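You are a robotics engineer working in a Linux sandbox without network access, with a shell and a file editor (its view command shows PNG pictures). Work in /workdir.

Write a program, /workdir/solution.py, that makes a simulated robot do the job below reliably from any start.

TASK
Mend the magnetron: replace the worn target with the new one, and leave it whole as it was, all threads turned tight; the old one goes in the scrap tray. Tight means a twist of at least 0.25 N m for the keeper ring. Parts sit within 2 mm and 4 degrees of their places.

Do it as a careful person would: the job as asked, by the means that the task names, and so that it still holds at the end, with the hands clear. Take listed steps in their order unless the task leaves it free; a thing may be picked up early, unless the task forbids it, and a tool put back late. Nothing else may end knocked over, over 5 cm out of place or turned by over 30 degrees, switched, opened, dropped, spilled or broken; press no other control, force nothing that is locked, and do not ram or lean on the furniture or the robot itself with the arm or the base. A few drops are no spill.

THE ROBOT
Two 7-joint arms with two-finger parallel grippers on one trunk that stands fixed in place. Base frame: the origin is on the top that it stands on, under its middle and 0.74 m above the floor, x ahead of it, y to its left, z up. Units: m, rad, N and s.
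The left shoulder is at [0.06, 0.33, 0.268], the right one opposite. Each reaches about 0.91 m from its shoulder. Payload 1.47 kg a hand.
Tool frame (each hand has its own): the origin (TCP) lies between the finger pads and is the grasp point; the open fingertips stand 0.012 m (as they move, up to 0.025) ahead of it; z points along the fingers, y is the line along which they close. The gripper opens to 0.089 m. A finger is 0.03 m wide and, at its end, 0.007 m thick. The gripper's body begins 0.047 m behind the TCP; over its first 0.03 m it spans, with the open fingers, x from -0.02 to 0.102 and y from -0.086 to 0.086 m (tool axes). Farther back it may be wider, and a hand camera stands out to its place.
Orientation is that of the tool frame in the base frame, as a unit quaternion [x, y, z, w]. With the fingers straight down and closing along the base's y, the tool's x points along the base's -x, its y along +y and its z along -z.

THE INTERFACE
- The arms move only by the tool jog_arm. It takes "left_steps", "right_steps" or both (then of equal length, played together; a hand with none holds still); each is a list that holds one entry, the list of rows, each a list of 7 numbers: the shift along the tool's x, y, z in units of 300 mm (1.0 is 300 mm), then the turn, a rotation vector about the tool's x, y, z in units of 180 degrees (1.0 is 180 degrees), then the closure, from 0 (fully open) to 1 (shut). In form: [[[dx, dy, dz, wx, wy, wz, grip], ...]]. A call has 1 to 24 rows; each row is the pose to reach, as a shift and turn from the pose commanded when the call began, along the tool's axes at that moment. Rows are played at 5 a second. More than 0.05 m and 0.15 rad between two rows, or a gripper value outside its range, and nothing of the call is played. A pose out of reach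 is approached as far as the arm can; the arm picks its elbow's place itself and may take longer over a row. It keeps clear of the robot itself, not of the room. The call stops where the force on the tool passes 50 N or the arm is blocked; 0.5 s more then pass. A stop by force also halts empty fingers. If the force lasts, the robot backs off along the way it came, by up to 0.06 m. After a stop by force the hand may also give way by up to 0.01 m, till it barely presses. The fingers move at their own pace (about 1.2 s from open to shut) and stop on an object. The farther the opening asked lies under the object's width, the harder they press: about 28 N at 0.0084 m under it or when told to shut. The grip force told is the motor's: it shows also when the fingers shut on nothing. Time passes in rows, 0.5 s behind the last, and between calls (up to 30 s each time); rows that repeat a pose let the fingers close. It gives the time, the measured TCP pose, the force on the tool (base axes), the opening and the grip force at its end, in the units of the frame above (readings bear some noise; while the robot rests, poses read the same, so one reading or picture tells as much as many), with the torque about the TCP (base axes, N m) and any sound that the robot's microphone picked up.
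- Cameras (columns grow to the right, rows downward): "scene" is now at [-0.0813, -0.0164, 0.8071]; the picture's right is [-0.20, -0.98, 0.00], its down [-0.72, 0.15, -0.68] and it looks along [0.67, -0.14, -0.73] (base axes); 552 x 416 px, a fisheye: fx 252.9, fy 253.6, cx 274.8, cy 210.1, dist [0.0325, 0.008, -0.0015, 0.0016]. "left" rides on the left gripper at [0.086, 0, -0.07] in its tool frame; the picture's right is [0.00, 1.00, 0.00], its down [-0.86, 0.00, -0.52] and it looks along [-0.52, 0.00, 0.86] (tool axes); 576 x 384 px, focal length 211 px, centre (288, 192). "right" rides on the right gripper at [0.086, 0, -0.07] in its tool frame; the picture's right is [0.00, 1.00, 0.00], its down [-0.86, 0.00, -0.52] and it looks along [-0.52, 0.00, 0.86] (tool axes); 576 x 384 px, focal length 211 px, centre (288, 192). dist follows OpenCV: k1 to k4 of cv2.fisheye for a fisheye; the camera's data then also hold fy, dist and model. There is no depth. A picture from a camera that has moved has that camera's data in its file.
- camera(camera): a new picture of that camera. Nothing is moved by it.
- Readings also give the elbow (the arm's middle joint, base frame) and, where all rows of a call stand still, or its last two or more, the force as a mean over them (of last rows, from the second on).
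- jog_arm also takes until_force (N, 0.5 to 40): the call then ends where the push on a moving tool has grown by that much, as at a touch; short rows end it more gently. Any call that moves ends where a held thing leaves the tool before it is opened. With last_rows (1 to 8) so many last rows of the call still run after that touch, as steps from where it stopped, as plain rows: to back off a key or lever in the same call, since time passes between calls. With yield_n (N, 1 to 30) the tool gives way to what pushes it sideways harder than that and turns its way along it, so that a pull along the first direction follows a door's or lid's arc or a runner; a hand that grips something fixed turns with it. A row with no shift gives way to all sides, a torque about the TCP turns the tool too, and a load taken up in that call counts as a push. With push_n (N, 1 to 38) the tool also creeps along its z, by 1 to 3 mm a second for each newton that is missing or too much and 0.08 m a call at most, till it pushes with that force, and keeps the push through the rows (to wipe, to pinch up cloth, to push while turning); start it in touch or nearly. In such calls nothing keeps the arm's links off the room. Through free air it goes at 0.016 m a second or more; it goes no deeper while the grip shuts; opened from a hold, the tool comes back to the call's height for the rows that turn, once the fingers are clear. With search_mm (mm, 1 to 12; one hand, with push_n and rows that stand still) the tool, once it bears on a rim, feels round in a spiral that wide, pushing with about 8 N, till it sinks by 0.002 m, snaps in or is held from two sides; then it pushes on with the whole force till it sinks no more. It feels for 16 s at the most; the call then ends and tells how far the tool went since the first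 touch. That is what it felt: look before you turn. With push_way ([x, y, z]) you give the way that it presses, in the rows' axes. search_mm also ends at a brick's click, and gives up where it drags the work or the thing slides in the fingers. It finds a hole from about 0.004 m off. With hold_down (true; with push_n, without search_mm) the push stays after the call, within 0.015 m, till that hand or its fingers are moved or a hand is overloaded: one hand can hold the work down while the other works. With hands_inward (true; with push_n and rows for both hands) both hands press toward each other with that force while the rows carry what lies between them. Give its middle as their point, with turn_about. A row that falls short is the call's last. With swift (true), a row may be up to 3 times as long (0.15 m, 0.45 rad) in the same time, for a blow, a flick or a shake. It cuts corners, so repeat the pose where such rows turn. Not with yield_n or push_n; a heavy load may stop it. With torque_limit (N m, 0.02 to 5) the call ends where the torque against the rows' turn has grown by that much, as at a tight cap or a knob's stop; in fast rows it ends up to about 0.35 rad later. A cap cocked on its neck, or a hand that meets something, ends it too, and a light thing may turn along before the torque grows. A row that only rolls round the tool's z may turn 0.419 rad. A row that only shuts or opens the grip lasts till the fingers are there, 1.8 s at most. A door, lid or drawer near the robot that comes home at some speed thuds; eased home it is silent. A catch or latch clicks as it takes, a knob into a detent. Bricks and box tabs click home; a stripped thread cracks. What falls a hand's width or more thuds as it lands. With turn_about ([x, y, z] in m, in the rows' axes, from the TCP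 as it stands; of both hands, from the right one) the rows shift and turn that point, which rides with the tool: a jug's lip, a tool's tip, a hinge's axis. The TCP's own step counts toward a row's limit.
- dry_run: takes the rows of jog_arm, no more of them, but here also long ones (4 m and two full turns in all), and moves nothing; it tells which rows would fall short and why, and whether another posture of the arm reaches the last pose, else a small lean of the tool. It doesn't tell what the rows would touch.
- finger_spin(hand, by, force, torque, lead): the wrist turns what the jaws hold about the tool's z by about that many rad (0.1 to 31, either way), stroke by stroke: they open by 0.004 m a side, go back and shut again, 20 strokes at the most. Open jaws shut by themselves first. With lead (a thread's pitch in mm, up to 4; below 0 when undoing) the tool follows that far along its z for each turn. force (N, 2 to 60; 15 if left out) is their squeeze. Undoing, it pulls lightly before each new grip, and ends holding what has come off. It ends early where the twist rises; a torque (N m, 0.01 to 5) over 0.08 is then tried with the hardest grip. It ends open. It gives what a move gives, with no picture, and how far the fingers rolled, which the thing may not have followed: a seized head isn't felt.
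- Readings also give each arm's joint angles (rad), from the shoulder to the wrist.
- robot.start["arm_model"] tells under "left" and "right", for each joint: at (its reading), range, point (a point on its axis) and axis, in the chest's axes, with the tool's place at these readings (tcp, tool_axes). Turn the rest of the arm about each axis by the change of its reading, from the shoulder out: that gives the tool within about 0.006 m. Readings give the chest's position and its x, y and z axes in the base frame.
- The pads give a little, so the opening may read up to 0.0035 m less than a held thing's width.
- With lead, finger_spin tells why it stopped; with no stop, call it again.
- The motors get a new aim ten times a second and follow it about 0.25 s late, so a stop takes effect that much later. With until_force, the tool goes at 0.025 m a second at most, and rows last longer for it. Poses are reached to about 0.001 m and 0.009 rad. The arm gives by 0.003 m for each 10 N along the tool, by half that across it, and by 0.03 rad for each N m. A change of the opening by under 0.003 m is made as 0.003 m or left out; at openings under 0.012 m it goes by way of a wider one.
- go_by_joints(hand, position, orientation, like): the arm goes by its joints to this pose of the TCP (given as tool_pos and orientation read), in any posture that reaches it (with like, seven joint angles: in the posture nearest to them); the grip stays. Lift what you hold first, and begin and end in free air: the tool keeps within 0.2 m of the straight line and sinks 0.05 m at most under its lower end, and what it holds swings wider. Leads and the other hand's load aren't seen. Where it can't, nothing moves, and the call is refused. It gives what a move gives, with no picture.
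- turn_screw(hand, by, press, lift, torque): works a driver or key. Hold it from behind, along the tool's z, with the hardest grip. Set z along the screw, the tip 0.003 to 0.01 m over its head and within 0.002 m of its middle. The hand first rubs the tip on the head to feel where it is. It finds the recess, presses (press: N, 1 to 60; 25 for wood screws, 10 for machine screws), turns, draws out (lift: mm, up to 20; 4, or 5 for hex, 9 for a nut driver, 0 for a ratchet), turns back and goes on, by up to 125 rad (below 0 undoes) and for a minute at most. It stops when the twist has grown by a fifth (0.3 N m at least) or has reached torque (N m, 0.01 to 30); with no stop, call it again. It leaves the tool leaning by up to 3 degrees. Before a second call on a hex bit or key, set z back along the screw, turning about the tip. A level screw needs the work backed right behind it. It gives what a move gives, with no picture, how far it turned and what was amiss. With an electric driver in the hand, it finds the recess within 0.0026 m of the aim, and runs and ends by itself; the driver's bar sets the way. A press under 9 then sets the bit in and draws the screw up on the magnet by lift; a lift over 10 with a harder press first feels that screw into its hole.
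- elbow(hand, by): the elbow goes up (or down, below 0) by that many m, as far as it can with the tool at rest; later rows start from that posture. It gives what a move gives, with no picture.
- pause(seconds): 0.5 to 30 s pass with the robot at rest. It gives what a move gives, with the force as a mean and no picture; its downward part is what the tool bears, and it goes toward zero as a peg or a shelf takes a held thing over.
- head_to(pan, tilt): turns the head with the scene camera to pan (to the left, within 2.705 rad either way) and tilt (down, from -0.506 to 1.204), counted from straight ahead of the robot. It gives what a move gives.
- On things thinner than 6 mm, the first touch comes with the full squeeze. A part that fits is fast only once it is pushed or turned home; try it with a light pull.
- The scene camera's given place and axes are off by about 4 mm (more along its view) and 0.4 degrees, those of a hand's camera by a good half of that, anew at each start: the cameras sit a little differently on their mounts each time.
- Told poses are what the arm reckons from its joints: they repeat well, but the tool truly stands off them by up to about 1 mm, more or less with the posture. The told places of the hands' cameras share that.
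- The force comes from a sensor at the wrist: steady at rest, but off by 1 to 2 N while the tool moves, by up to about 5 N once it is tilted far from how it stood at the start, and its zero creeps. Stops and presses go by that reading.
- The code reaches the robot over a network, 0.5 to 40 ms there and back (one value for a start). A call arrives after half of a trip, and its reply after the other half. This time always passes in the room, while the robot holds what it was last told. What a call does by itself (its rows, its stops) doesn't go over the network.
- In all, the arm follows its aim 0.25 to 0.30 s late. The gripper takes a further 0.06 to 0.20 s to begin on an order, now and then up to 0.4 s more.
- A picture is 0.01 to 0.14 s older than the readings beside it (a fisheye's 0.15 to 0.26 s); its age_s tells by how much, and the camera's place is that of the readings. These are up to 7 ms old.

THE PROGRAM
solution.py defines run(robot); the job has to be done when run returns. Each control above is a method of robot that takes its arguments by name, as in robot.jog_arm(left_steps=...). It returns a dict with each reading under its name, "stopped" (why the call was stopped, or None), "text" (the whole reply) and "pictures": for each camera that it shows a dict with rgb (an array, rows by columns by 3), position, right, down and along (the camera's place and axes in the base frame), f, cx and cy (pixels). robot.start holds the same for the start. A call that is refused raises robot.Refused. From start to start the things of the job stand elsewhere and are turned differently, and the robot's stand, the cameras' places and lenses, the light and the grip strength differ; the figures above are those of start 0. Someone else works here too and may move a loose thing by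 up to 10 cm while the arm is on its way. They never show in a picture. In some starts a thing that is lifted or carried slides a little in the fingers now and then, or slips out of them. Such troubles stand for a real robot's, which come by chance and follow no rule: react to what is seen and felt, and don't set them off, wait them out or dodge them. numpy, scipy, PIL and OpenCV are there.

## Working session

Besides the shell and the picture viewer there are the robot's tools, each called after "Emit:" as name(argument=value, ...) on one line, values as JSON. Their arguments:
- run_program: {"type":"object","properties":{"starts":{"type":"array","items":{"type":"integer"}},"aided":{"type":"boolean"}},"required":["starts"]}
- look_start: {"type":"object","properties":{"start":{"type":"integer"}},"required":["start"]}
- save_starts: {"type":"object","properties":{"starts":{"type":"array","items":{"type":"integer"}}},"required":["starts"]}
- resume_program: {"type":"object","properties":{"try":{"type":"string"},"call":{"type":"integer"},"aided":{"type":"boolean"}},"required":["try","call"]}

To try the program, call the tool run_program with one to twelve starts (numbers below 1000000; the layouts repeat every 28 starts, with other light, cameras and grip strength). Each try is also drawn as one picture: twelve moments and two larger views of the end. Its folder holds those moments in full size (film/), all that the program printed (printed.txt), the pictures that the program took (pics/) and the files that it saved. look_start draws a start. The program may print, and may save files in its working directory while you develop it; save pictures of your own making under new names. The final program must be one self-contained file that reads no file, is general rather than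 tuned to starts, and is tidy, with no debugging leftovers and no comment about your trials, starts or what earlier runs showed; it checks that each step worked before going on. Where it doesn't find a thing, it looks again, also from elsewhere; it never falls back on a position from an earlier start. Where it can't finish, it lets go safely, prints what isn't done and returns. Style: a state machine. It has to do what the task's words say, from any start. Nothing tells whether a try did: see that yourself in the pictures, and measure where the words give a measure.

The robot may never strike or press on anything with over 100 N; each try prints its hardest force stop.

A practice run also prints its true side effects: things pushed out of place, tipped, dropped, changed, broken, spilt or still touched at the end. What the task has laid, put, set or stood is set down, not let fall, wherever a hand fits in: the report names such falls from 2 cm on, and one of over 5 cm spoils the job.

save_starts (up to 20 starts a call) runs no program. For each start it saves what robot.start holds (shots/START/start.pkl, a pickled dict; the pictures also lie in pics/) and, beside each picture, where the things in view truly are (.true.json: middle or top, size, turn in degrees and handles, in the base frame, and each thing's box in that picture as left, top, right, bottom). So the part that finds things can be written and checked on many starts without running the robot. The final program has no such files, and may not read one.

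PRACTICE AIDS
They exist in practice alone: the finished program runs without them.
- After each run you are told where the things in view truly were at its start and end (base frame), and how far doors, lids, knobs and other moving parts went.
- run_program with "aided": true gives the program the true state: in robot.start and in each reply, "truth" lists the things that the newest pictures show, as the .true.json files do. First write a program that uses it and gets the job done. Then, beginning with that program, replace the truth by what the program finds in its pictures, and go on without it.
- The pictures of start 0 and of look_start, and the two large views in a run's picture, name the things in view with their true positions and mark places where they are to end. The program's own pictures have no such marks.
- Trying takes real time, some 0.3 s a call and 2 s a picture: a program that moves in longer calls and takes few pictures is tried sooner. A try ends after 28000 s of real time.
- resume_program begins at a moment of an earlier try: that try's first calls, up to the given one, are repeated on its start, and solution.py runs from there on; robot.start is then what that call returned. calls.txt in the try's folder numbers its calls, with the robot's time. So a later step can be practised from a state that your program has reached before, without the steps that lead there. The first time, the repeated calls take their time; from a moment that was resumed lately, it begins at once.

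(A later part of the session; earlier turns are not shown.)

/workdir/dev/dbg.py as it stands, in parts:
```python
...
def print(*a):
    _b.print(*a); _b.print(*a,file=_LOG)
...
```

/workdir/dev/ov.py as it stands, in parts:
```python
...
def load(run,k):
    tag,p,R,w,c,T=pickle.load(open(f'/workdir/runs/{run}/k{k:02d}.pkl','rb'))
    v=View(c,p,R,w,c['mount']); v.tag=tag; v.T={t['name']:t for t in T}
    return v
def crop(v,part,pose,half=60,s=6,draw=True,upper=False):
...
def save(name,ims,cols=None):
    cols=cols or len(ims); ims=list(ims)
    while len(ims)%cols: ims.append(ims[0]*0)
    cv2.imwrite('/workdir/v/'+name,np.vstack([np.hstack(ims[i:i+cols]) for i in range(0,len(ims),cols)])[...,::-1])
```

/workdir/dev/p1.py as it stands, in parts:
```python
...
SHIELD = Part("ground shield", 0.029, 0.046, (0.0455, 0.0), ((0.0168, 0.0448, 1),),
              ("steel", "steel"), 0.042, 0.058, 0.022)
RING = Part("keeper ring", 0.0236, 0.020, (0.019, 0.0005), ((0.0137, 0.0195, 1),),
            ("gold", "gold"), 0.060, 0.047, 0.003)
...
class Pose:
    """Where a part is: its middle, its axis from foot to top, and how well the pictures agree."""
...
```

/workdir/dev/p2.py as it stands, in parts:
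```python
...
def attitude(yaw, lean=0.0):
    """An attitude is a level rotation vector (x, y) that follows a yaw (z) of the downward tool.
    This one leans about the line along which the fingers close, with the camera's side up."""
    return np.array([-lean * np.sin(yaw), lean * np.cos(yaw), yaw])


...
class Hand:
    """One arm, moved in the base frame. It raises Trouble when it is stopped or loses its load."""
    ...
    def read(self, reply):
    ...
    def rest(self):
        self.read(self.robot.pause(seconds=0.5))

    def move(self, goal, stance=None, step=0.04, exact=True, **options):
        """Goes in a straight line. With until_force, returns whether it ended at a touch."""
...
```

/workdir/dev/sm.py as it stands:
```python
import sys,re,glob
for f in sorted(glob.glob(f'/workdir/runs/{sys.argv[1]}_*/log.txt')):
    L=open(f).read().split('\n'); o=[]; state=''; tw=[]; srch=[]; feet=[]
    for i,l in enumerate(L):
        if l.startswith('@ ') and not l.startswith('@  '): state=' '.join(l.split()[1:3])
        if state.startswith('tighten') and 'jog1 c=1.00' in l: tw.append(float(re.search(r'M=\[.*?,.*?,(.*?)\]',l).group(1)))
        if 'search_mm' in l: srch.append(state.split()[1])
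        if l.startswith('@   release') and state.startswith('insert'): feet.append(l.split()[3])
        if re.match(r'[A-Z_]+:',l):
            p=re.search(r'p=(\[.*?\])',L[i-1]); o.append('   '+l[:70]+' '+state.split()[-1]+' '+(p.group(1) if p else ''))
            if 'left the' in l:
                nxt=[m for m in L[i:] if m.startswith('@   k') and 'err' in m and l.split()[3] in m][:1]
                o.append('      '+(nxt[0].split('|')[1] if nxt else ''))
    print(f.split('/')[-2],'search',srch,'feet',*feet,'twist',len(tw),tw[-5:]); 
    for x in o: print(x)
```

Emit:
run_program(starts=[0,3,5,7,10,12,14,17,19,27], aided=true)

```text
start 0: the program ran to its end; ended at 604 s after 461 calls; force stops 0; side effects: none; picture: runs/027_start0/film.png
truly, at the start (base frame, m): new target middle [0.754, -0.232, 0.015], turned 1.0 degrees; ground shield middle [0.51, -0.19, 0.065], turned 0.0 degrees; dust cover middle [0.51, -0.19, 0.095], turned 0.0 degrees; scrap top [0.66, -0.11, 0.012], turned 0.0 degrees; magnetron leaflet middle [0.577, 0.17, 0.133], turned -2.0 degrees; grey kit board middle [0.51, -0.13, 0.004], turned 0.0 degrees; magnetron middle [0.51, -0.19, 0.038], turned 0.0 degrees; scrap tray middle [0.66, -0.11, 0.022], turned 0.0 degrees
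truly, at the end (base frame, m): ground shield middle [0.509, -0.191, 0.065], turned 0.0 degrees; dust cover middle [0.509, -0.19, 0.095], turned 0.0 degrees; worn target middle [0.661, -0.109, 0.019], turned -1.0 degrees; scrap top [0.66, -0.11, 0.012], turned 0.0 degrees; magnetron middle [0.509, -0.191, 0.038], turned -1.0 degrees; grey kit board middle [0.51, -0.13, 0.004], turned 0.0 degrees; scrap tray middle [0.66, -0.11, 0.022], turned 0.0 degrees; magnetron leaflet middle [0.577, 0.17, 0.133], turned -2.0 degrees
The target is replaced and the magnetron is whole again.

start 3: the program ran to its end; ended at 619 s after 481 calls; force stops 0; side effects: none; picture: runs/027_start3/film.png
truly, at the start (base frame, m): new target middle [0.69, -0.298, 0.012], turned 140.0 degrees; ground shield middle [0.51, -0.19, 0.065], turned 0.0 degrees; dust cover middle [0.51, -0.19, 0.095], turned 0.0 degrees; scrap top [0.66, -0.11, 0.012], turned 0.0 degrees; magnetron leaflet middle [0.554, 0.158, 0.133], turned 3.0 degrees; magnetron middle [0.51, -0.19, 0.038], turned 0.0 degrees; grey kit board middle [0.51, -0.13, 0.004], turned 0.0 degrees; scrap tray middle [0.66, -0.11, 0.022], turned 0.0 degrees
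truly, at the end (base frame, m): new target middle [0.507, -0.189, 0.07], turned 138.0 degrees; ground shield middle [0.508, -0.189, 0.065], turned 0.0 degrees; dust cover middle [0.508, -0.189, 0.095], turned 1.0 degrees; worn target middle [0.659, -0.109, 0.019], turned 1.0 degrees; scrap top [0.66, -0.11, 0.012], turned 0.0 degrees; magnetron middle [0.508, -0.189, 0.038], turned 1.0 degrees; grey kit board middle [0.51, -0.13, 0.004], turned 0.0 degrees; scrap tray middle [0.66, -0.11, 0.022], turned 0.0 degrees; magnetron leaflet middle [0.554, 0.158, 0.133], turned 3.0 degrees
The target is replaced and the magnetron is whole again.

start 5: the program ran to its end; ended at 616 s after 468 calls; force stops 0; side effects: none; picture: runs/027_start5/film.png
truly, at the start (base frame, m): new target middle [0.75, -0.272, 0.015], turned 114.0 degrees; ground shield middle [0.56, -0.19, 0.065], turned 0.0 degrees; dust cover middle [0.56, -0.19, 0.095], turned 0.0 degrees; scrap top [0.73, -0.126, 0.012], turned 135.0 degrees; magnetron leaflet middle [0.534, 0.175, 0.133], turned 6.0 degrees; grey kit board middle [0.56, -0.13, 0.004], turned 0.0 degrees; magnetron middle [0.56, -0.19, 0.038], turned 0.0 degrees
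truly, at the end (base frame, m): new target middle [0.559, -0.191, 0.07], turned 114.0 degrees; ground shield middle [0.56, -0.19, 0.065], turned 0.0 degrees; dust cover middle [0.56, -0.19, 0.095], turned 0.0 degrees; worn target middle [0.73, -0.124, 0.019], turned 0.0 degrees; scrap top [0.73, -0.126, 0.012], turned 135.0 degrees; magnetron middle [0.559, -0.19, 0.038], turned 0.0 degrees; grey kit board middle [0.56, -0.13, 0.004], turned 0.0 degrees; scrap tray middle [0.73, -0.126, 0.022], turned 135.0 degrees; magnetron leaflet middle [0.534, 0.175, 0.133], turned 6.0 degrees
GRIP: the fingers closed to 0.000 m, not on the keeper ring
The target is replaced and the magnetron is whole again.

start 7: the program ran to its end; ended at 581 s after 429 calls; force stops 0; side effects: none; picture: runs/027_start7/film.png
truly, at the start (base frame, m): new target middle [0.609, -0.211, 0.015], turned 112.0 degrees; ground shield middle [0.51, -0.19, 0.065], turned 0.0 degrees; dust cover middle [0.51, -0.19, 0.095], turned 0.0 degrees; scrap top [0.66, -0.11, 0.012], turned 0.0 degrees; magnetron leaflet middle [0.551, 0.171, 0.133], turned 8.0 degrees; magnetron middle [0.51, -0.19, 0.038], turned 0.0 degrees; grey kit board middle [0.51, -0.13, 0.004], turned 0.0 degrees; scrap tray middle [0.66, -0.11, 0.022], turned 0.0 degrees
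truly, at the end (base frame, m): new target middle [0.51, -0.189, 0.07], turned 111.0 degrees; ground shield middle [0.511, -0.189, 0.065], turned 0.0 degrees; dust cover middle [0.511, -0.189, 0.095], turned 0.0 degrees; worn target middle [0.66, -0.108, 0.019], turned 0.0 degrees; scrap top [0.66, -0.11, 0.012], turned 0.0 degrees; magnetron middle [0.511, -0.19, 0.038], turned -1.0 degrees; grey kit board middle [0.51, -0.13, 0.004], turned 0.0 degrees; scrap tray middle [0.66, -0.11, 0.022], turned 0.0 degrees; magnetron leaflet middle [0.551, 0.171, 0.133], turned 8.0 degrees
The target is replaced and the magnetron is whole again.

start 10: the program ran to its end; ended at 685 s after 535 calls; force stops 0; side effects: none; picture: runs/027_start10/film.png
truly, at the start (base frame, m): new target middle [0.713, -0.256, 0.015], turned 4.0 degrees; ground shield middle [0.51, -0.19, 0.065], turned 0.0 degrees; dust cover middle [0.51, -0.19, 0.095], turned 0.0 degrees; scrap top [0.754, -0.155, 0.012], turned 76.0 degrees; magnetron leaflet middle [0.546, 0.172, 0.133], turned 9.0 degrees; grey kit board middle [0.51, -0.13, 0.004], turned 0.0 degrees; magnetron middle [0.51, -0.19, 0.038], turned 0.0 degrees; scrap tray middle [0.754, -0.155, 0.022], turned 76.0 degrees
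truly, at the end (base frame, m): new target middle [0.508, -0.19, 0.07], turned 5.0 degrees; ground shield middle [0.508, -0.19, 0.065], turned 1.0 degrees; dust cover middle [0.508, -0.19, 0.095], turned 0.0 degrees; worn target middle [0.754, -0.153, 0.019], turned -1.0 degrees; scrap top [0.754, -0.155, 0.012], turned 76.0 degrees; magnetron middle [0.508, -0.19, 0.038], turned -1.0 degrees; grey kit board middle [0.51, -0.13, 0.004], turned 0.0 degrees; magnetron leaflet middle [0.546, 0.172, 0.133], turned 9.0 degrees; scrap tray middle [0.754, -0.155, 0.022], turned 76.0 degrees
INSERT: the new target has shifted in the fingers
GRIP: the fingers met something above the keeper ring
The target is replaced and the magnetron is whole again.

start 12: the program ran to its end; ended at 1113 s after 885 calls; force stops 0; side effects: none; picture: runs/027_start12/film.png
truly, at the start (base frame, m): new target middle [0.671, -0.299, 0.012], turned 152.0 degrees; ground shield middle [0.51, -0.19, 0.065], turned 0.0 degrees; dust cover middle [0.51, -0.19, 0.095], turned 0.0 degrees; scrap top [0.69, -0.151, 0.012], turned 147.0 degrees; magnetron leaflet middle [0.517, 0.158, 0.133], turned 5.0 degrees; magnetron middle [0.51, -0.19, 0.038], turned 0.0 degrees; grey kit board middle [0.51, -0.13, 0.004], turned 0.0 degrees; scrap tray middle [0.69, -0.151, 0.022], turned 147.0 degrees
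truly, at the end (base frame, m): new target middle [0.508, -0.191, 0.07], turned 149.0 degrees; ground shield middle [0.426, 0.038, 0.035], turned 95.0 degrees; dust cover middle [0.29, -0.18, 0.021], turned 0.0 degrees; keeper ring middle [0.508, -0.191, 0.07], turned 27.0 degrees; worn target middle [0.691, -0.15, 0.019], turned 0.0 degrees; scrap top [0.69, -0.151, 0.012], turned 147.0 degrees; magnetron middle [0.508, -0.191, 0.038], turned 0.0 degrees; magnetron leaflet middle [0.517, 0.158, 0.133], turned 5.0 degrees; grey kit board middle [0.51, -0.13, 0.004], turned 0.0 degrees
INSERT: the ground shield has left the fingers
LOCATE: can't find the ground shield
LOCATE: can't find the ground shield
LOCATE: can't find the ground shield
Not done: the ground shield is still to be put on the magnetron.
Not done: the dust cover is still to be put on the magnetron.

start 14: the program ran to its end; ended at 629 s after 479 calls; force stops 0; side effects: none; picture: runs/027_start14/film.png
truly, at the start (base frame, m): new target middle [0.73, -0.3, 0.011], turned 43.0 degrees; ground shield middle [0.51, -0.19, 0.065], turned 0.0 degrees; dust cover middle [0.51, -0.19, 0.095], turned 0.0 degrees; scrap top [0.645, -0.124, 0.012], turned 178.0 degrees; magnetron leaflet middle [0.553, 0.152, 0.133], turned -3.0 degrees; grey kit board middle [0.51, -0.13, 0.004], turned 0.0 degrees; magnetron middle [0.51, -0.19, 0.038], turned 0.0 degrees; scrap tray middle [0.645, -0.124, 0.022], turned 178.0 degrees
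truly, at the end (base frame, m): new target middle [0.508, -0.191, 0.07], turned 53.0 degrees; ground shield middle [0.509, -0.191, 0.065], turned 0.0 degrees; dust cover middle [0.509, -0.191, 0.095], turned 1.0 degrees; worn target middle [0.645, -0.122, 0.019], turned 0.0 degrees; scrap top [0.645, -0.124, 0.012], turned 178.0 degrees; magnetron middle [0.508, -0.191, 0.038], turned 0.0 degrees; grey kit board middle [0.51, -0.13, 0.004], turned 0.0 degrees; scrap tray middle [0.645, -0.124, 0.022], turned 178.0 degrees; magnetron leaflet middle [0.553, 0.152, 0.133], turned -3.0 degrees
The target is replaced and the magnetron is whole again.

start 17: the program ran to its end; ended at 597 s after 448 calls; force stops 0; side effects: none; picture: runs/027_start17/film.png
truly, at the start (base frame, m): new target middle [0.557, -0.094, 0.015], turned 73.0 degrees; ground shield middle [0.56, -0.19, 0.065], turned 0.0 degrees; dust cover middle [0.56, -0.19, 0.095], turned 0.0 degrees; scrap top [0.728, -0.256, 0.012], turned 71.0 degrees; magnetron leaflet middle [0.557, 0.155, 0.133], turned 4.0 degrees; magnetron middle [0.56, -0.19, 0.038], turned 0.0 degrees; grey kit board middle [0.56, -0.13, 0.004], turned 0.0 degrees
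truly, at the end (base frame, m): new target middle [0.559, -0.19, 0.07], turned 72.0 degrees; ground shield middle [0.559, -0.191, 0.065], turned 0.0 degrees; dust cover middle [0.559, -0.191, 0.095], turned 0.0 degrees; worn target middle [0.729, -0.255, 0.019], turned -1.0 degrees; scrap top [0.728, -0.256, 0.012], turned 71.0 degrees; magnetron middle [0.559, -0.19, 0.038], turned -1.0 degrees; grey kit board middle [0.56, -0.13, 0.004], turned 0.0 degrees; scrap tray middle [0.728, -0.256, 0.022], turned 71.0 degrees; magnetron leaflet middle [0.557, 0.155, 0.133], turned 4.0 degrees
The target is replaced and the magnetron is whole again.

start 19: the program ran to its end; ended at 742 s after 542 calls; force stops 0; side effects: none; picture: runs/027_start19/film.png
truly, at the start (base frame, m): new target middle [0.756, -0.158, 0.015], turned 51.0 degrees; ground shield middle [0.51, -0.19, 0.065], turned 0.0 degrees; dust cover middle [0.51, -0.19, 0.095], turned 0.0 degrees; scrap top [0.677, -0.298, 0.011], turned -5.0 degrees; magnetron leaflet middle [0.473, 0.151, 0.133], turned 1.0 degrees; grey kit board middle [0.51, -0.13, 0.004], turned 0.0 degrees; magnetron middle [0.51, -0.19, 0.038], turned 0.0 degrees; scrap tray middle [0.677, -0.299, 0.021], turned -5.0 degrees
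truly, at the end (base frame, m): ground shield middle [0.509, -0.19, 0.065], turned -5.0 degrees; dust cover middle [0.509, -0.189, 0.095], turned 0.0 degrees; worn target middle [0.677, -0.301, 0.017], turned 0.0 degrees; scrap top [0.677, -0.299, 0.011], turned -4.0 degrees; magnetron middle [0.508, -0.191, 0.038], turned -1.0 degrees; grey kit board middle [0.51, -0.13, 0.004], turned 0.0 degrees; scrap tray middle [0.677, -0.3, 0.021], turned -4.0 degrees; magnetron leaflet middle [0.473, 0.151, 0.133], turned 1.0 degrees
PARK: the new target has left the fingers
INSERT: the ground shield doesn't go into its place
The target is replaced and the magnetron is whole again.

start 27: the program ran to its end; ended at 725 s after 610 calls; force stops 0; side effects: none; picture: runs/027_start27/film.png
truly, at the start (base frame, m): new target middle [0.523, -0.294, 0.014], turned -99.0 degrees; ground shield middle [0.51, -0.19, 0.065], turned 0.0 degrees; dust cover middle [0.51, -0.19, 0.095], turned 0.0 degrees; scrap top [0.658, -0.272, 0.012], turned -162.0 degrees; magnetron leaflet middle [0.582, 0.162, 0.133], turned -7.0 degrees; grey kit board middle [0.51, -0.13, 0.004], turned 0.0 degrees; magnetron middle [0.51, -0.19, 0.038], turned 0.0 degrees; scrap tray middle [0.658, -0.272, 0.022], turned -162.0 degrees
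truly, at the end (base frame, m): new target middle [0.508, -0.191, 0.071], turned -99.0 degrees; ground shield middle [0.35, -0.11, 0.031], turned 0.0 degrees; dust cover middle [0.291, -0.18, 0.021], turned 6.0 degrees; keeper ring middle [0.3, -0.26, 0.018], turned 79.0 degrees; worn target middle [0.658, -0.27, 0.019], turned 0.0 degrees; scrap top [0.658, -0.272, 0.012], turned -162.0 degrees; magnetron middle [0.508, -0.191, 0.038], turned 0.0 degrees; magnetron leaflet middle [0.582, 0.162, 0.133], turned -7.0 degrees; grey kit board middle [0.51, -0.13, 0.004], turned 0.0 degrees; scrap tray middle [0.658, -0.272, 0.022], turned -162.0 degrees
PARK: the keeper ring has left the fingers
INSERT: the keeper ring has shifted in the fingers
INSERT: the keeper ring has shifted in the fingers
INSERT: the keeper ring has shifted in the fingers
INSERT: the keeper ring has shifted in the fingers
INSERT: the keeper ring has shifted in the fingers
Not done: the keeper ring is still to be put on the magnetron.
Not done: the ground shield is still to be put on the magnetron.
Not done: the dust cover is still to be put on the magnetron.
```

```bash
cd /workdir; python3 dev/sm.py 027; echo; grep -v '^  \[' runs/027_start27/log.txt | grep -A60 'PARK: the keeper' | grep -E 'keeper ring \[|^[A-Z]' | cut -c1-150 | head -24
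```

```text
027_start0 search ['new', 'keeper'] feet 0.0642 0.0419 0.0820 twist 15 [0.09, 0.16, 0.27, 0.45, 0.59]
027_start10 search ['new'] feet 0.0642 0.0638 0.0420 0.0821 twist 15 [0.17, 0.19, 0.33, 0.47, 0.62]
   INSERT: the new target has shifted in the fingers new 
   GRIP: the fingers met something above the keeper ring keeper [0.3691, -0.2208, 0.0518]
027_start12 search ['new'] feet 0.0643 twist 10 [0.06, 0.08, 0.18, 0.38, 0.39]
   INSERT: the ground shield has left the fingers ground [0.4163, -0.1436, 0.1393]
       err [  -9.9 -196.    -8. ] tilt 91 0.1s
   LOCATE: can't find the ground shield ground 
   LOCATE: can't find the ground shield ground 
   LOCATE: can't find the ground shield ground 
027_start14 search ['new', 'keeper'] feet 0.0636 0.0419 0.0820 twist 11 [0.02, 0.19, 0.09, 0.38, 0.47]
027_start17 search ['keeper'] feet 0.0643 0.0417 0.0817 twist 11 [0.06, 0.13, 0.32, 0.42, 0.53]
027_start19 search ['new', 'keeper', 'ground'] feet 0.0642 0.0420 0.0821 twist 12 [0.11, 0.25, 0.31, 0.48, 0.53]
   PARK: the new target has left the fingers new [0.7558, -0.1596, 0.1134]
       err [-0.5  0.5 -1.4] tilt 0 0.1s
   INSERT: the ground shield doesn't go into its place ground [0.5074, -0.1909, 0.0875]
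027_start27 search ['new'] feet 0.0642 twist 0 []
   PARK: the keeper ring has left the fingers keeper [0.4328, -0.2068, 0.1182]
       err [ 34.8 -17.7   7.9] tilt 180 0.0s
   INSERT: the keeper ring has shifted in the fingers keeper 
   INSERT: the keeper ring has shifted in the fingers keeper 
   INSERT: the keeper ring has shifted in the fingers keeper 
   INSERT: the keeper ring has shifted in the fingers keeper 
   INSERT: the keeper ring has shifted in the fingers keeper 
027_start3 search [] feet 0.0642 0.0418 0.0819 twist 11 [0.02, 0.12, 0.19, 0.35, 0.56]
027_start5 search ['new'] feet 0.0640 0.0420 0.0821 twist 10 [0.03, 0.1, 0.08, 0.5, 0.59]
   GRIP: the fingers closed to 0.000 m, not on the keeper ring keeper [0.4209, -0.2203, 0.0342]
027_start7 search [] feet 0.0638 0.0423 0.0824 twist 10 [-0.01, -0.08, -0.06, 0.39, 0.56]

PARK: the keeper ring has left the fingers
@   k27 match[1] keeper ring [ 0.4198 -0.2257  0.0259] tilt 37 q 0.03 | err [ 34.8 -17.7   7.9] tilt 180 0.0s
@   k27 match[13] keeper ring [ 0.4207 -0.2218  0.0206] tilt 14 q 0.04 | err [ 35.7 -13.8   2.6] tilt 180 0.2s
@   k30 match[1] keeper ring [ 0.385  -0.206   0.0097] tilt 19 q 0.52 | err [-0.   2.  -8.3] tilt 180 0.1s
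@   k30 match[13] keeper ring [ 0.3861 -0.2053  0.009 ] tilt 22 q 0.58 | err [ 1.1  2.7 -9. ] tilt 180 0.3s
@   k32 match[1] keeper ring [ 0.511  -0.1621  0.0165] tilt 3 q 0.09 | err [126.   45.9  -1.5] tilt 180 0.1s
@   k32 match[13] keeper ring [ 0.5089 -0.1628  0.0174] tilt 21 q 0.22 | err [123.9  45.2  -0.6] tilt 180 0.5s
@   k34 match[1] keeper ring [ 0.6362 -0.3062  0.0178] tilt 10 q 0.18 | err [251.2 -98.2  -0.2] tilt 180 0.1s
@   k34 match[13] keeper ring [ 0.6363 -0.3071  0.0232] tilt 22 q 0.21 | err [251.3 -99.1   5.2] tilt 180 1.0s
@   k37 match[1] keeper ring [ 0.3797 -0.2399  0.0633] tilt 8 q 0.09 | err [ -5.3 -31.9  45.3] tilt 180 0.1s
@   k37 match[13] keeper ring [ 0.3849 -0.2096  0.0022] tilt 13 q 0.58 | err [ -0.1  -1.6 -15.8] tilt 180 0.5s
@   k39 match[1] keeper ring [ 0.6194 -0.2564  0.0279] tilt 17 q 0.19 | err [234.4 -48.4   9.9] tilt 180 0.1s
@   k39 match[13] keeper ring [ 0.6206 -0.2569  0.0377] tilt 34 q 0.25 | err [235.6 -48.9  19.7] tilt 180 0.7s
@   k41 match[1] keeper ring [ 0.6147 -0.3054  0.0708] tilt 24 q 0.09 | err [229.7 -97.4  52.8] tilt 180 0.1s
@   k41 match[13] keeper ring [ 0.6007 -0.2889  0.049 ] tilt 57 q 0.19 | err [215.7 -80.9  31. ] tilt 180 0.3s
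@   k44 match[1] keeper ring [ 0.65   -0.242   0.0723] tilt 9 q 0.08 | err [265.  -34.   54.3] tilt 180 0.1s
@   k44 match[13] keeper ring [ 0.622  -0.2471  0.0135] tilt 26 q 0.13 | err [237.  -39.1  -4.5] tilt 180 0.8s
@   k46 match[1] keeper ring [ 0.5174 -0.1892  0.0068] tilt 8 q 0.07 | err [132.4  18.8 -11.2] tilt 180 0.1s
@   k46 match[13] keeper ring [ 0.5154 -0.1939  0.0692] tilt 16 q 0.14 | err [130.4  14.1  51.2] tilt 180 0.4s
@   k48 match[1] keeper ring [ 0.5601 -0.2684  0.0643] tilt 7 q 0.01 | err [175.1 -60.4  46.3] tilt 180 0.0s
@   k48 match[13] keeper ring [ 0.5586 -0.2635  0.0128] tilt 18 q 0.00 | err [173.6 -55.5  -5.2] tilt 180 0.3s
@   k51 match[1] keeper ring [ 0.5116 -0.1614  0.0151] tilt 4 q 0.21 | err [126.6  46.6  -2.9] tilt 180 0.1s
@   k51 match[13] keeper ring [ 0.5133 -0.158   0.0075] tilt 1 q 0.33 | err [128.3  50.  -10.5] tilt 180 0.6s
@   k53 match[1] keeper ring [ 0.3997 -0.2435  0.063 ] tilt 22 q 0.06 | err [ 14.7 -35.5  45. ] tilt 180 0.0s
```

```bash
cd /workdir && grep -B8 -A3 'left the fingers' runs/027_start12/log.txt | cut -c1-170; grep -v '^  \[' runs/027_start12/log.txt | grep -A30 'left the fingers' | grep 'shield \[' | cut -c1-150 | head -8; echo; grep -B12 'go into its' runs/027_start19/log.txt | cut -c1-200; grep -B2 'shifted in' runs/027_start10/log.txt | cut -c1-170;  grep -B1 '^@ lift new' runs/027_start10/log.txt | cut -c1-170
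```

```text
  [538.6] jog2 c=0.20  p=[0.3499, -0.11, 0.0828] w=0.071 F=[0.0, -0.3, 0.4] M=[0.06, -0.01, 0.01] q7=2.154 
  [540.8] jog8 c=0.20 {'until_force': 4} p=[0.3497, -0.1104, 0.051] w=0.071 F=[0.0, -0.2, 0.2] M=[0.03, 0.01, 0.01] q7=2.231 
  [542.5] jog1 c=1.00  p=[0.3498, -0.1103, 0.051] w=0.0579 F=[0.5, -0.1, 0.1] M=[0.04, 0.01, 0.02] q7=2.234 
@ lift ground shield t=542 tries 1
  [543.6] jog3 c=1.00  p=[0.3497, -0.1103, 0.0569] w=0.0579 F=[-0.2, -0.5, -0.5] M=[0.07, -0.02, 0.0] q7=2.19 
@ insert ground shield t=544 tries 1
  [545.5] jog7 c=1.00  p=[0.3494, -0.1096, 0.1393] w=0.0579 F=[0.1, -0.2, -0.7] M=[0.04, 0.02, 0.01] q7=2.087 
  [547.0] jog9 c=1.00  p=[0.4163, -0.1436, 0.1393] w=0.0083 F=[-0.1, -0.4, -0.1] M=[0.07, 0.0, 0.0] q7=2.007 stopped in row 4 (right hand): the held thing left the tool; 
INSERT: the ground shield has left the fingers
@ recover ground shield t=547 tries 2
  [548.8] jog1 c=0.20  p=[0.4166, -0.1439, 0.1395] w=0.071 F=[-0.2, -0.2, 0.2] M=[0.03, -0.02, 0.01] q7=2.005 
@ sight ground shield t=549 tries 2
@   k53 match[1] ground shield [ 0.4161 -0.158   0.027 ] tilt 4 q 0.14 | err [  -9.9 -196.    -8. ] tilt 91 0.1s
@   k53 match[13] ground shield [ 0.4181 -0.1563  0.0235] tilt 15 q 0.18 | err [  -7.9 -194.3  -11.5] tilt 91 1.0s
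@   k56 match[1] ground shield [0.2832 0.0515 0.0363] tilt 4 q 0.17 | err [-142.8   13.5    1.3] tilt 91 0.1s
@   k56 match[13] ground shield [0.2824 0.0328 0.0569] tilt 30 q 0.21 | err [-143.6   -5.2   21.9] tilt 91 0.9s
@   k58 match[1] ground shield [0.4277 0.0483 0.0246] tilt 7 q 0.31 | err [  1.7  10.3 -10.4] tilt 91 0.1s
@   k58 match[13] ground shield [0.4275 0.0505 0.022 ] tilt 33 q 0.41 | err [  1.5  12.5 -13. ] tilt 91 1.2s
@   k60 match[1] ground shield [ 0.3697 -0.2151  0.0289] tilt 2 q 0.18 | err [ -56.3 -253.1   -6.1] tilt 91 0.1s
@   k60 match[13] ground shield [ 0.3698 -0.2151  0.0204] tilt 1 q 0.23 | err [ -56.2 -253.1  -14.6] tilt 91 1.3s

  [629.0] jog9 c=1.00  p=[0.5096, -0.1911, 0.1405] w=0.0576 F=[0.5, 0.0, -0.8] M=[-0.01, 0.07, 0.01] q7=1.906 
  [630.0]  p=[0.5092, -0.191, 0.1406] w=0.0576 F=[0.4, -0.1, -0.8] M=[0.01, 0.05, 0.01] q7=1.906 
@   k54 match[13] ground shield [ 0.509  -0.1904  0.1181] tilt 1 q 0.78 | err [0.  0.6 0.1] tilt 0 0.1s
  [630.9] jog1 c=1.00  p=[0.5082, -0.1902, 0.1285] w=0.0576 F=[0.0, 0.2, -0.6] M=[-0.03, 0.0, 0.01] q7=1.927 
  [631.9] jog2 c=1.00  p=[0.5088, -0.1899, 0.1293] w=0.0576 F=[0.4, 0.1, -0.7] M=[-0.02, 0.05, 0.01] q7=1.916 
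  [632.9] jog2 c=1.00  p=[0.5087, -0.1906, 0.1286] w=0.0576 F=[-0.1, 0.1, -0.7] M=[-0.03, -0.01, 0.01] q7=1.915 
  [633.9] jog2 c=1.00  p=[0.508, -0.1902, 0.1297] w=0.0576 F=[0.2, 0.2, -0.5] M=[-0.04, 0.03, 0.01] q7=1.925 
  [634.9] jog2 c=1.00  p=[0.5089, -0.1904, 0.1287] w=0.0576 F=[0.3, -0.3, -0.6] M=[0.04, 0.04, 0.01] q7=1.915 
  [635.9] jog2 c=1.00  p=[0.5086, -0.1903, 0.1292] w=0.0576 F=[0.4, -0.2, -0.6] M=[0.02, 0.04, 0.01] q7=1.927 
  [640.6] jog21 c=1.00 {'until_force': 3} p=[0.508, -0.1909, 0.0888] w=0.0576 F=[0.1, 0.0, -0.8] M=[-0.01, 0.01, 0.02] q7=1.944 
  [641.8] jog4 c=1.00 {'until_force': 3} p=[0.5083, -0.1898, 0.0872] w=0.0576 F=[0.1, 0.0, 0.4] M=[-0.03, -0.01, 0.01] q7=1.95 stopped in row 3 (right hand): the force on the tool changed by as much a
  [646.4] jog4 c=1.00 {'push_n': 5, 'search_mm': 3} p=[0.5074, -0.1909, 0.0875] w=0.0576 F=[1.2, 0.6, 0.3] M=[0.02, 0.03, 0.02] q7=1.946 stopped in row 4 (right hand): it sank and bears again, or is h
INSERT: the ground shield doesn't go into its place
  [368.2]  p=[0.5091, -0.1896, 0.1125] w=0.0328 F=[0.5, -0.2, -1.1] M=[0.03, 0.06, -0.01] q7=1.232 
@   k39 match[13] new target [ 0.5091 -0.1865  0.0865] tilt 2 q 0.94 | err [ 0.1 -0.5  0.5] tilt 0 0.1s
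INSERT: the new target has shifted in the fingers
  [332.3] jog1 c=1.00  p=[0.7126, -0.2563, 0.0375] w=0.0328 F=[0.8, -0.1, 0.3] M=[0.03, 0.1, 0.0] q7=1.22 
@ lift new target t=332 tries 1
--
  [364.3] jog1 c=1.00  p=[0.5078, -0.1936, 0.0967] w=0.0328 F=[0.6, -2.1, 0.5] M=[0.03, 0.1, 0.01] q7=1.216 
@ lift new target t=364 tries 2
--
  [402.1] jog1 c=1.00  p=[0.3012, -0.256, 0.0376] w=0.0328 F=[1.2, -0.3, 1.1] M=[0.0, 0.07, 0.01] q7=1.417 
@ lift new target t=402 tries 4
```

```bash
cd /workdir && cat > dev/t22.py <<'EOF'
from ov import *
ims=[]
for run,part,ks in (('027_start12',SHIELD,(54,57,58)),('027_start27',RING,(28,29,30))):
    for k in ks:
        v=load(run,k); T=v.T.get(part.name); print(run,k,v.tcp,T)
        ims.append(crop(v,part,Pose(np.array(T['centre'])),60,4,False))
save('a.png',ims,3)
EOF
cd dev && python3 t22.py; grep ' 545.5 s' ../runs/027_start12/calls.txt
```

```text
027_start12 54 [ 0.4164 -0.1437  0.2596] {'name': 'ground shield', 'centre': [0.426, 0.038, 0.035], 'size': [0.058, 0.058, 0.046], 'yaw': 95.0, 'tilt': 91, 'foot_top_z': [-0.005, 0.076]}
027_start12 57 [0.4325 0.0003 0.1402] {'name': 'ground shield', 'centre': [0.426, 0.038, 0.035], 'size': [0.058, 0.058, 0.046], 'yaw': 95.0, 'tilt': 91, 'foot_top_z': [-0.005, 0.076]}
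027_start12 58 [0.4312 0.     0.1405] {'name': 'ground shield', 'centre': [0.426, 0.038, 0.035], 'size': [0.058, 0.058, 0.046], 'yaw': 95.0, 'tilt': 91, 'foot_top_z': [-0.005, 0.076]}
027_start27 28 [ 0.4327 -0.2065  0.2599] {'name': 'keeper ring', 'centre': [0.385, -0.208, 0.018], 'size': [0.048, 0.048, 0.02], 'yaw': 80.0, 'tilt': 180, 'foot_top_z': [0.008, 0.028]}
027_start27 29 [ 0.3875 -0.1394  0.1397] {'name': 'keeper ring', 'centre': [0.385, -0.208, 0.018], 'size': [0.048, 0.048, 0.02], 'yaw': 80.0, 'tilt': 180, 'foot_top_z': [0.008, 0.028]}
027_start27 30 [ 0.3867 -0.2241  0.14  ] {'name': 'keeper ring', 'centre': [0.385, -0.208, 0.018], 'size': [0.048, 0.048, 0.02], 'yaw': 80.0, 'tilt': 180, 'foot_top_z': [0.008, 0.028]}
405 545.5 s jog_arm
```

View /workdir/v/a.png

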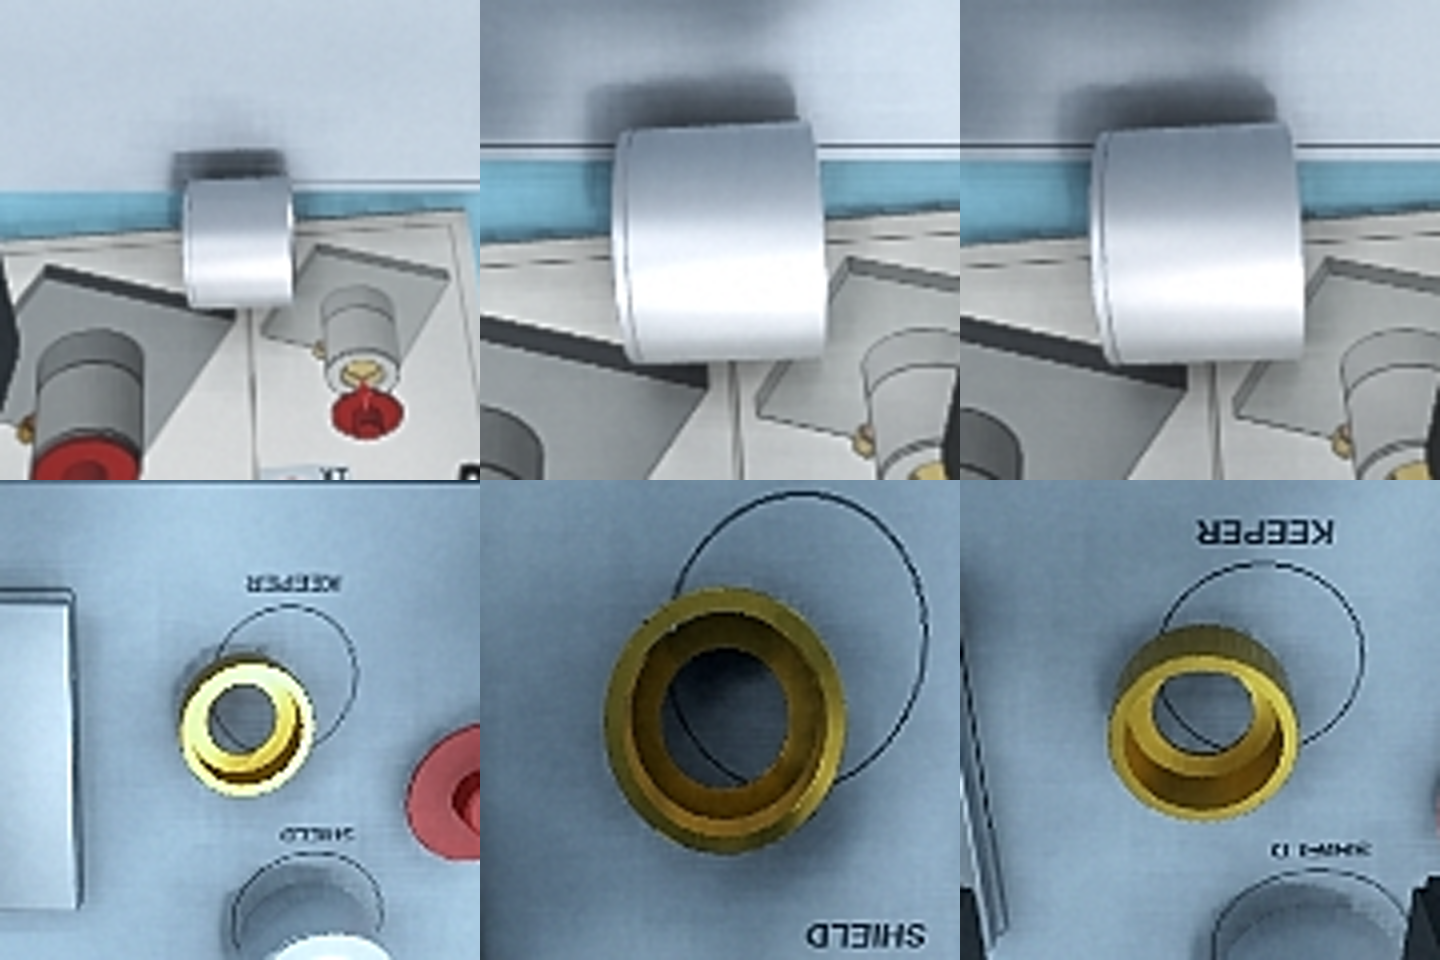

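```bash
cd /workdir && cat > dev/e33.py <<'EOF'

def run(robot):
    h=Hand(robot,'right'); h.attitude=h.aim=attitude(1.57); h.read(robot.start); h.closure=1.0; h.load=SHIELD
    try: h.move(h.tcp+[0.0,0.07,0],step=0.02); h.move(h.tcp+[0.0,-0.1,0],step=0.02)
    except Trouble as e: print(e,h.tcp,h.opening)
    h.load=None
    for k in range(3):
        r=robot.camera(camera='right'); print(r['time'],[(t['centre'],t['tilt']) for t in r['truth'] if t['name']=='ground shield']); h.rest()
EOF
cat dev/p1.py dev/p2.py dev/e33.py > solution.py
```

```text
(no output)
```

Emit:
resume_program(try="027_start12", call=405, aided=true)

```text
start 12: the program crashed; ended at 547 s after 2 calls; force stops 0; side effects: none; picture: runs/028_start12/film.png
truly, at the start (base frame, m): new target middle [0.671, -0.299, 0.012], turned 152.0 degrees; ground shield middle [0.51, -0.19, 0.065], turned 0.0 degrees; dust cover middle [0.51, -0.19, 0.095], turned 0.0 degrees; scrap top [0.69, -0.151, 0.012], turned 147.0 degrees; magnetron leaflet middle [0.517, 0.158, 0.133], turned 5.0 degrees; magnetron middle [0.51, -0.19, 0.038], turned 0.0 degrees; grey kit board middle [0.51, -0.13, 0.004], turned 0.0 degrees; scrap tray middle [0.69, -0.151, 0.022], turned 147.0 degrees
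truly, at the end (base frame, m): new target middle [0.508, -0.191, 0.07], turned 149.0 degrees; ground shield middle [0.349, -0.082, 0.031], turned 4.0 degrees; dust cover middle [0.29, -0.18, 0.021], turned 0.0 degrees; keeper ring middle [0.508, -0.191, 0.07], turned 27.0 degrees; scrap top [0.69, -0.151, 0.012], turned 147.0 degrees; grey kit board middle [0.51, -0.13, 0.004], turned 0.0 degrees; magnetron middle [0.508, -0.191, 0.038], turned 0.0 degrees; magnetron leaflet middle [0.517, 0.158, 0.133], turned 5.0 degrees; scrap tray middle [0.69, -0.151, 0.022], turned 147.0 degrees
the ground shield has left the fingers [ 0.3496 -0.044   0.1393] 0.0128
Traceback (most recent call last):
  File "solution.py", line 1049, in run
    r=robot.camera(camera='right'); print(r['time'],[(t['centre'],t['tilt']) for t in r['truth'] if t['name']=='ground shield']); h.rest()
                                          ~^^^^^^^^
KeyError: 'time'
```

```bash
cd /workdir && cat > dev/e33.py <<'EOF'

def run(robot):
    h=Hand(robot,'right'); h.attitude=h.aim=attitude(1.57); h.read(robot.start); h.closure=1.0; h.load=SHIELD
    try: h.move(h.tcp+[-0.085,0.04,0],step=0.02)
    except Trouble as e: print(e,h.tcp,h.opening)
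    h.load=None
    for k in range(3):
        r=robot.camera(camera='right'); print([(t['centre'],t['tilt']) for t in r['truth'] if t['name']=='ground shield']); h.rest()
EOF
cat dev/p1.py dev/p2.py dev/e33.py > solution.py
```

```text
(no output)
```

Emit:
resume_program(try="027_start12", call=405, aided=true)

```text
start 12: the program ran to its end; ended at 550 s after 7 calls; force stops 0; side effects: sh shield is still touched; picture: runs/029_start12/film.png
truly, at the start (base frame, m): new target middle [0.671, -0.299, 0.012], turned 152.0 degrees; ground shield middle [0.51, -0.19, 0.065], turned 0.0 degrees; dust cover middle [0.51, -0.19, 0.095], turned 0.0 degrees; scrap top [0.69, -0.151, 0.012], turned 147.0 degrees; magnetron leaflet middle [0.517, 0.158, 0.133], turned 5.0 degrees; magnetron middle [0.51, -0.19, 0.038], turned 0.0 degrees; grey kit board middle [0.51, -0.13, 0.004], turned 0.0 degrees; scrap tray middle [0.69, -0.151, 0.022], turned 147.0 degrees
truly, at the end (base frame, m): new target middle [0.508, -0.191, 0.07], turned 149.0 degrees; ground shield middle [0.265, -0.07, 0.119], turned 0.0 degrees; dust cover middle [0.29, -0.18, 0.021], turned 0.0 degrees; keeper ring middle [0.508, -0.191, 0.07], turned 27.0 degrees; worn target middle [0.691, -0.15, 0.019], turned 0.0 degrees; scrap top [0.69, -0.151, 0.012], turned 147.0 degrees; grey kit board middle [0.51, -0.13, 0.004], turned 0.0 degrees; magnetron middle [0.508, -0.191, 0.038], turned 0.0 degrees; magnetron leaflet middle [0.517, 0.158, 0.133], turned 5.0 degrees
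[([0.265, -0.07, 0.119], 0)]
[([0.265, -0.07, 0.119], 0)]
[([0.265, -0.07, 0.119], 0)]
```

```bash
cd /workdir && awk '/^@ insert new target/,/^@ sight keeper/' runs/027_start10/log.txt | grep -vE 'jog2 c=1.00  |jog[0-9]+ c=0|\]  p=' | cut -c1-175 | head -36; grep -B4 -A6 'met something' runs/027_start10/log.txt | cut -c1-175;  grep -A22 'met something' runs/027_start10/log.txt | grep 'ring \[' | cut -c1-175
```

```text
@ insert new target t=333 tries 1
  [335.2] jog6 c=1.00  p=[0.7123, -0.2565, 0.1143] w=0.0328 F=[0.9, 0.1, -1.1] M=[0.01, 0.14, -0.01] q7=1.246 
  [338.0] jog11 c=1.00  p=[0.5089, -0.1903, 0.1142] w=0.0328 F=[0.6, -0.5, -1.0] M=[0.07, 0.09, -0.01] q7=1.234 
@   k36 match[13] new target [ 0.5093 -0.1903  0.0907] tilt 3 q 0.91 | err [-0.7 -0.3 -0.3] tilt 0 0.1s
  [340.0] jog1 c=1.00  p=[0.5089, -0.189, 0.1031] w=0.0328 F=[0.6, -0.2, -1.1] M=[0.04, 0.08, 0.0] q7=1.218 
  [346.7] jog7 c=1.00 {'until_force': 3} p=[0.5086, -0.1903, 0.0937] w=0.0328 F=[0.1, -0.3, 0.1] M=[0.03, 0.11, -0.01] q7=1.208 stopped in row 6 (right hand): the force on the
@   release foot 0.0642 held [ 0.6  0.  23. ] F [ 0.1 -0.3  0.1] Mz -0.01 att [-0.    0.    1.58]
@ locate new target t=349 tries 1
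@   k38 match[1] new target [ 0.5083 -0.1901  0.0701] tilt 3 q 0.58 | err [-0.7 -0.1 -0.9] tilt 0 0.1s
@   k38 match[13] new target [ 0.5081 -0.1933  0.074 ] tilt 3 q 0.63 | err [-0.9 -3.3  3. ] tilt 0 1.1s
@ grip new target t=354 tries 2
  [364.3] jog1 c=1.00  p=[0.5078, -0.1936, 0.0967] w=0.0328 F=[0.6, -2.1, 0.5] M=[0.03, 0.1, 0.01] q7=1.216 
@ lift new target t=364 tries 2
  [365.6] jog4 c=1.00  p=[0.5079, -0.1933, 0.1028] w=0.0328 F=[0.7, -0.1, -1.1] M=[0.02, 0.1, 0.0] q7=1.222 
@ insert new target t=366 tries 2
  [366.4] jog1 c=1.00  p=[0.5074, -0.1938, 0.114] w=0.0328 F=[0.7, -0.3, -0.5] M=[0.05, 0.09, -0.01] q7=1.222 
  [367.2] jog1 c=1.00  p=[0.5091, -0.1893, 0.1124] w=0.0328 F=[0.6, -0.1, -1.1] M=[0.02, 0.08, 0.0] q7=1.232 
@   k39 match[13] new target [ 0.5091 -0.1865  0.0865] tilt 2 q 0.94 | err [ 0.1 -0.5  0.5] tilt 0 0.1s
INSERT: the new target has shifted in the fingers
@ park new target t=368 tries 3
  [371.6] jog12 c=1.00  p=[0.2994, -0.2601, 0.1131] w=0.0328 F=[0.6, -0.3, -1.1] M=[0.05, 0.09, 0.0] q7=1.138 
  [373.3] jog3 c=1.00  p=[0.2995, -0.261, 0.0531] w=0.0328 F=[0.5, -0.2, -1.0] M=[0.03, 0.07, 0.0] q7=1.391 
  [375.5] jog15 c=1.00 {'until_force': 3} p=[0.3008, -0.2605, 0.0409] w=0.0328 F=[0.5, -0.3, 0.4] M=[0.03, 0.11, 0.0] q7=1.395 stopped in row 8 (right hand): the force on the 
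@   release foot 0.0117 held [-0.3 -0.  22.7] F [ 0.5 -0.3  0.4] Mz 0.0 att [-0.01  0.    1.57]
@ sight new target t=378 tries 3
@   k41 match[1] target seat [ 0.508  -0.1903  0.062 ] tilt 3 q 0.78 0.1s
@ locate new target t=384 tries 3
@   k43 match[1] new target [ 0.3004 -0.2564  0.0132] tilt 2 q 0.97 | err [-0.6  0.6 -1.8] tilt 0 0.1s
@   k43 match[13] new target [ 0.3004 -0.2564  0.0132] tilt 2 q 0.97 | err [-0.6  0.6 -1.8] tilt 0 0.4s
@ grip new target t=390 tries 4
  [402.1] jog1 c=1.00  p=[0.3012, -0.256, 0.0376] w=0.0328 F=[1.2, -0.3, 1.1] M=[0.0, 0.07, 0.01] q7=1.417 
@ lift new target t=402 tries 4
  [403.3] jog3 c=1.00  p=[0.3012, -0.2569, 0.0433] w=0.0328 F=[0.4, -0.4, -1.0] M=[0.06, 0.05, -0.01] q7=1.424 
@ insert new target t=403 tries 4
  [405.1] jog6 c=1.00  p=[0.301, -0.2564, 0.1143] w=0.0328 F=[0.6, -0.1, -1.1] M=[0.03, 0.08, -0.01] q7=1.428 
  [407.9] jog11 c=1.00  p=[0.5101, -0.191, 0.1136] w=0.0328 F=[0.7, -0.3, -0.7] M=[0.04, 0.09, 0.0] q7=2.117 
  [442.6] jog1 c=0.33  p=[0.3696, -0.2203, 0.1406] w=0.06 F=[0.8, -0.3, 0.1] M=[0.05, 0.09, -0.01] q7=1.555 
  [443.8] jog3 c=0.33  p=[0.3694, -0.2212, 0.0585] w=0.06 F=[0.6, -0.1, -0.1] M=[0.03, 0.08, -0.01] q7=1.651 
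  [445.3] jog7 c=0.33 {'until_force': 4} p=[0.3689, -0.2205, 0.049] w=0.06 F=[-0.1, -0.2, 1.2] M=[0.06, 0.04, 0.01] q7=1.691 stopped in row 5 (right hand): the force on the to
  [446.1] jog1 c=0.33  p=[0.3691, -0.2208, 0.0518] w=0.06 F=[0.5, -0.3, 0.0] M=[0.06, 0.05, -0.01] q7=1.679 
GRIP: the fingers met something above the keeper ring
@ recover keeper ring t=446 tries 2
@ sight keeper ring t=446 tries 2
  [447.4] jog3 c=0.33  p=[0.3689, -0.2211, 0.1401] w=0.06 F=[0.3, -0.4, -0.3] M=[0.06, 0.03, -0.01] q7=1.555 
  [448.9] jog5 c=0.33  p=[0.5087, -0.1203, 0.1393] w=0.06 F=[0.6, -0.5, 0.0] M=[0.1, 0.07, -0.01] q7=2.279 
  [450.0]  p=[0.5082, -0.1194, 0.1391] w=0.06 F=[0.5, -0.3, 0.1] M=[0.05, 0.05, 0.0] q7=2.279 
  [451.2] jog3 c=0.33  p=[0.5087, -0.2057, 0.1396] w=0.06 F=[0.4, -0.4, 0.3] M=[0.06, 0.04, 0.0] q7=2.005 
@   k52 match[1] keeper ring [ 0.3555 -0.2347  0.014 ] tilt 17 q 0.00 | err [-44.5 -11.7  -4. ] tilt 0 0.1s
@   k52 match[13] keeper ring [ 0.3849 -0.2324  0.0414] tilt 26 q 0.07 | err [-15.1  -9.4  23.4] tilt 0 0.3s
```

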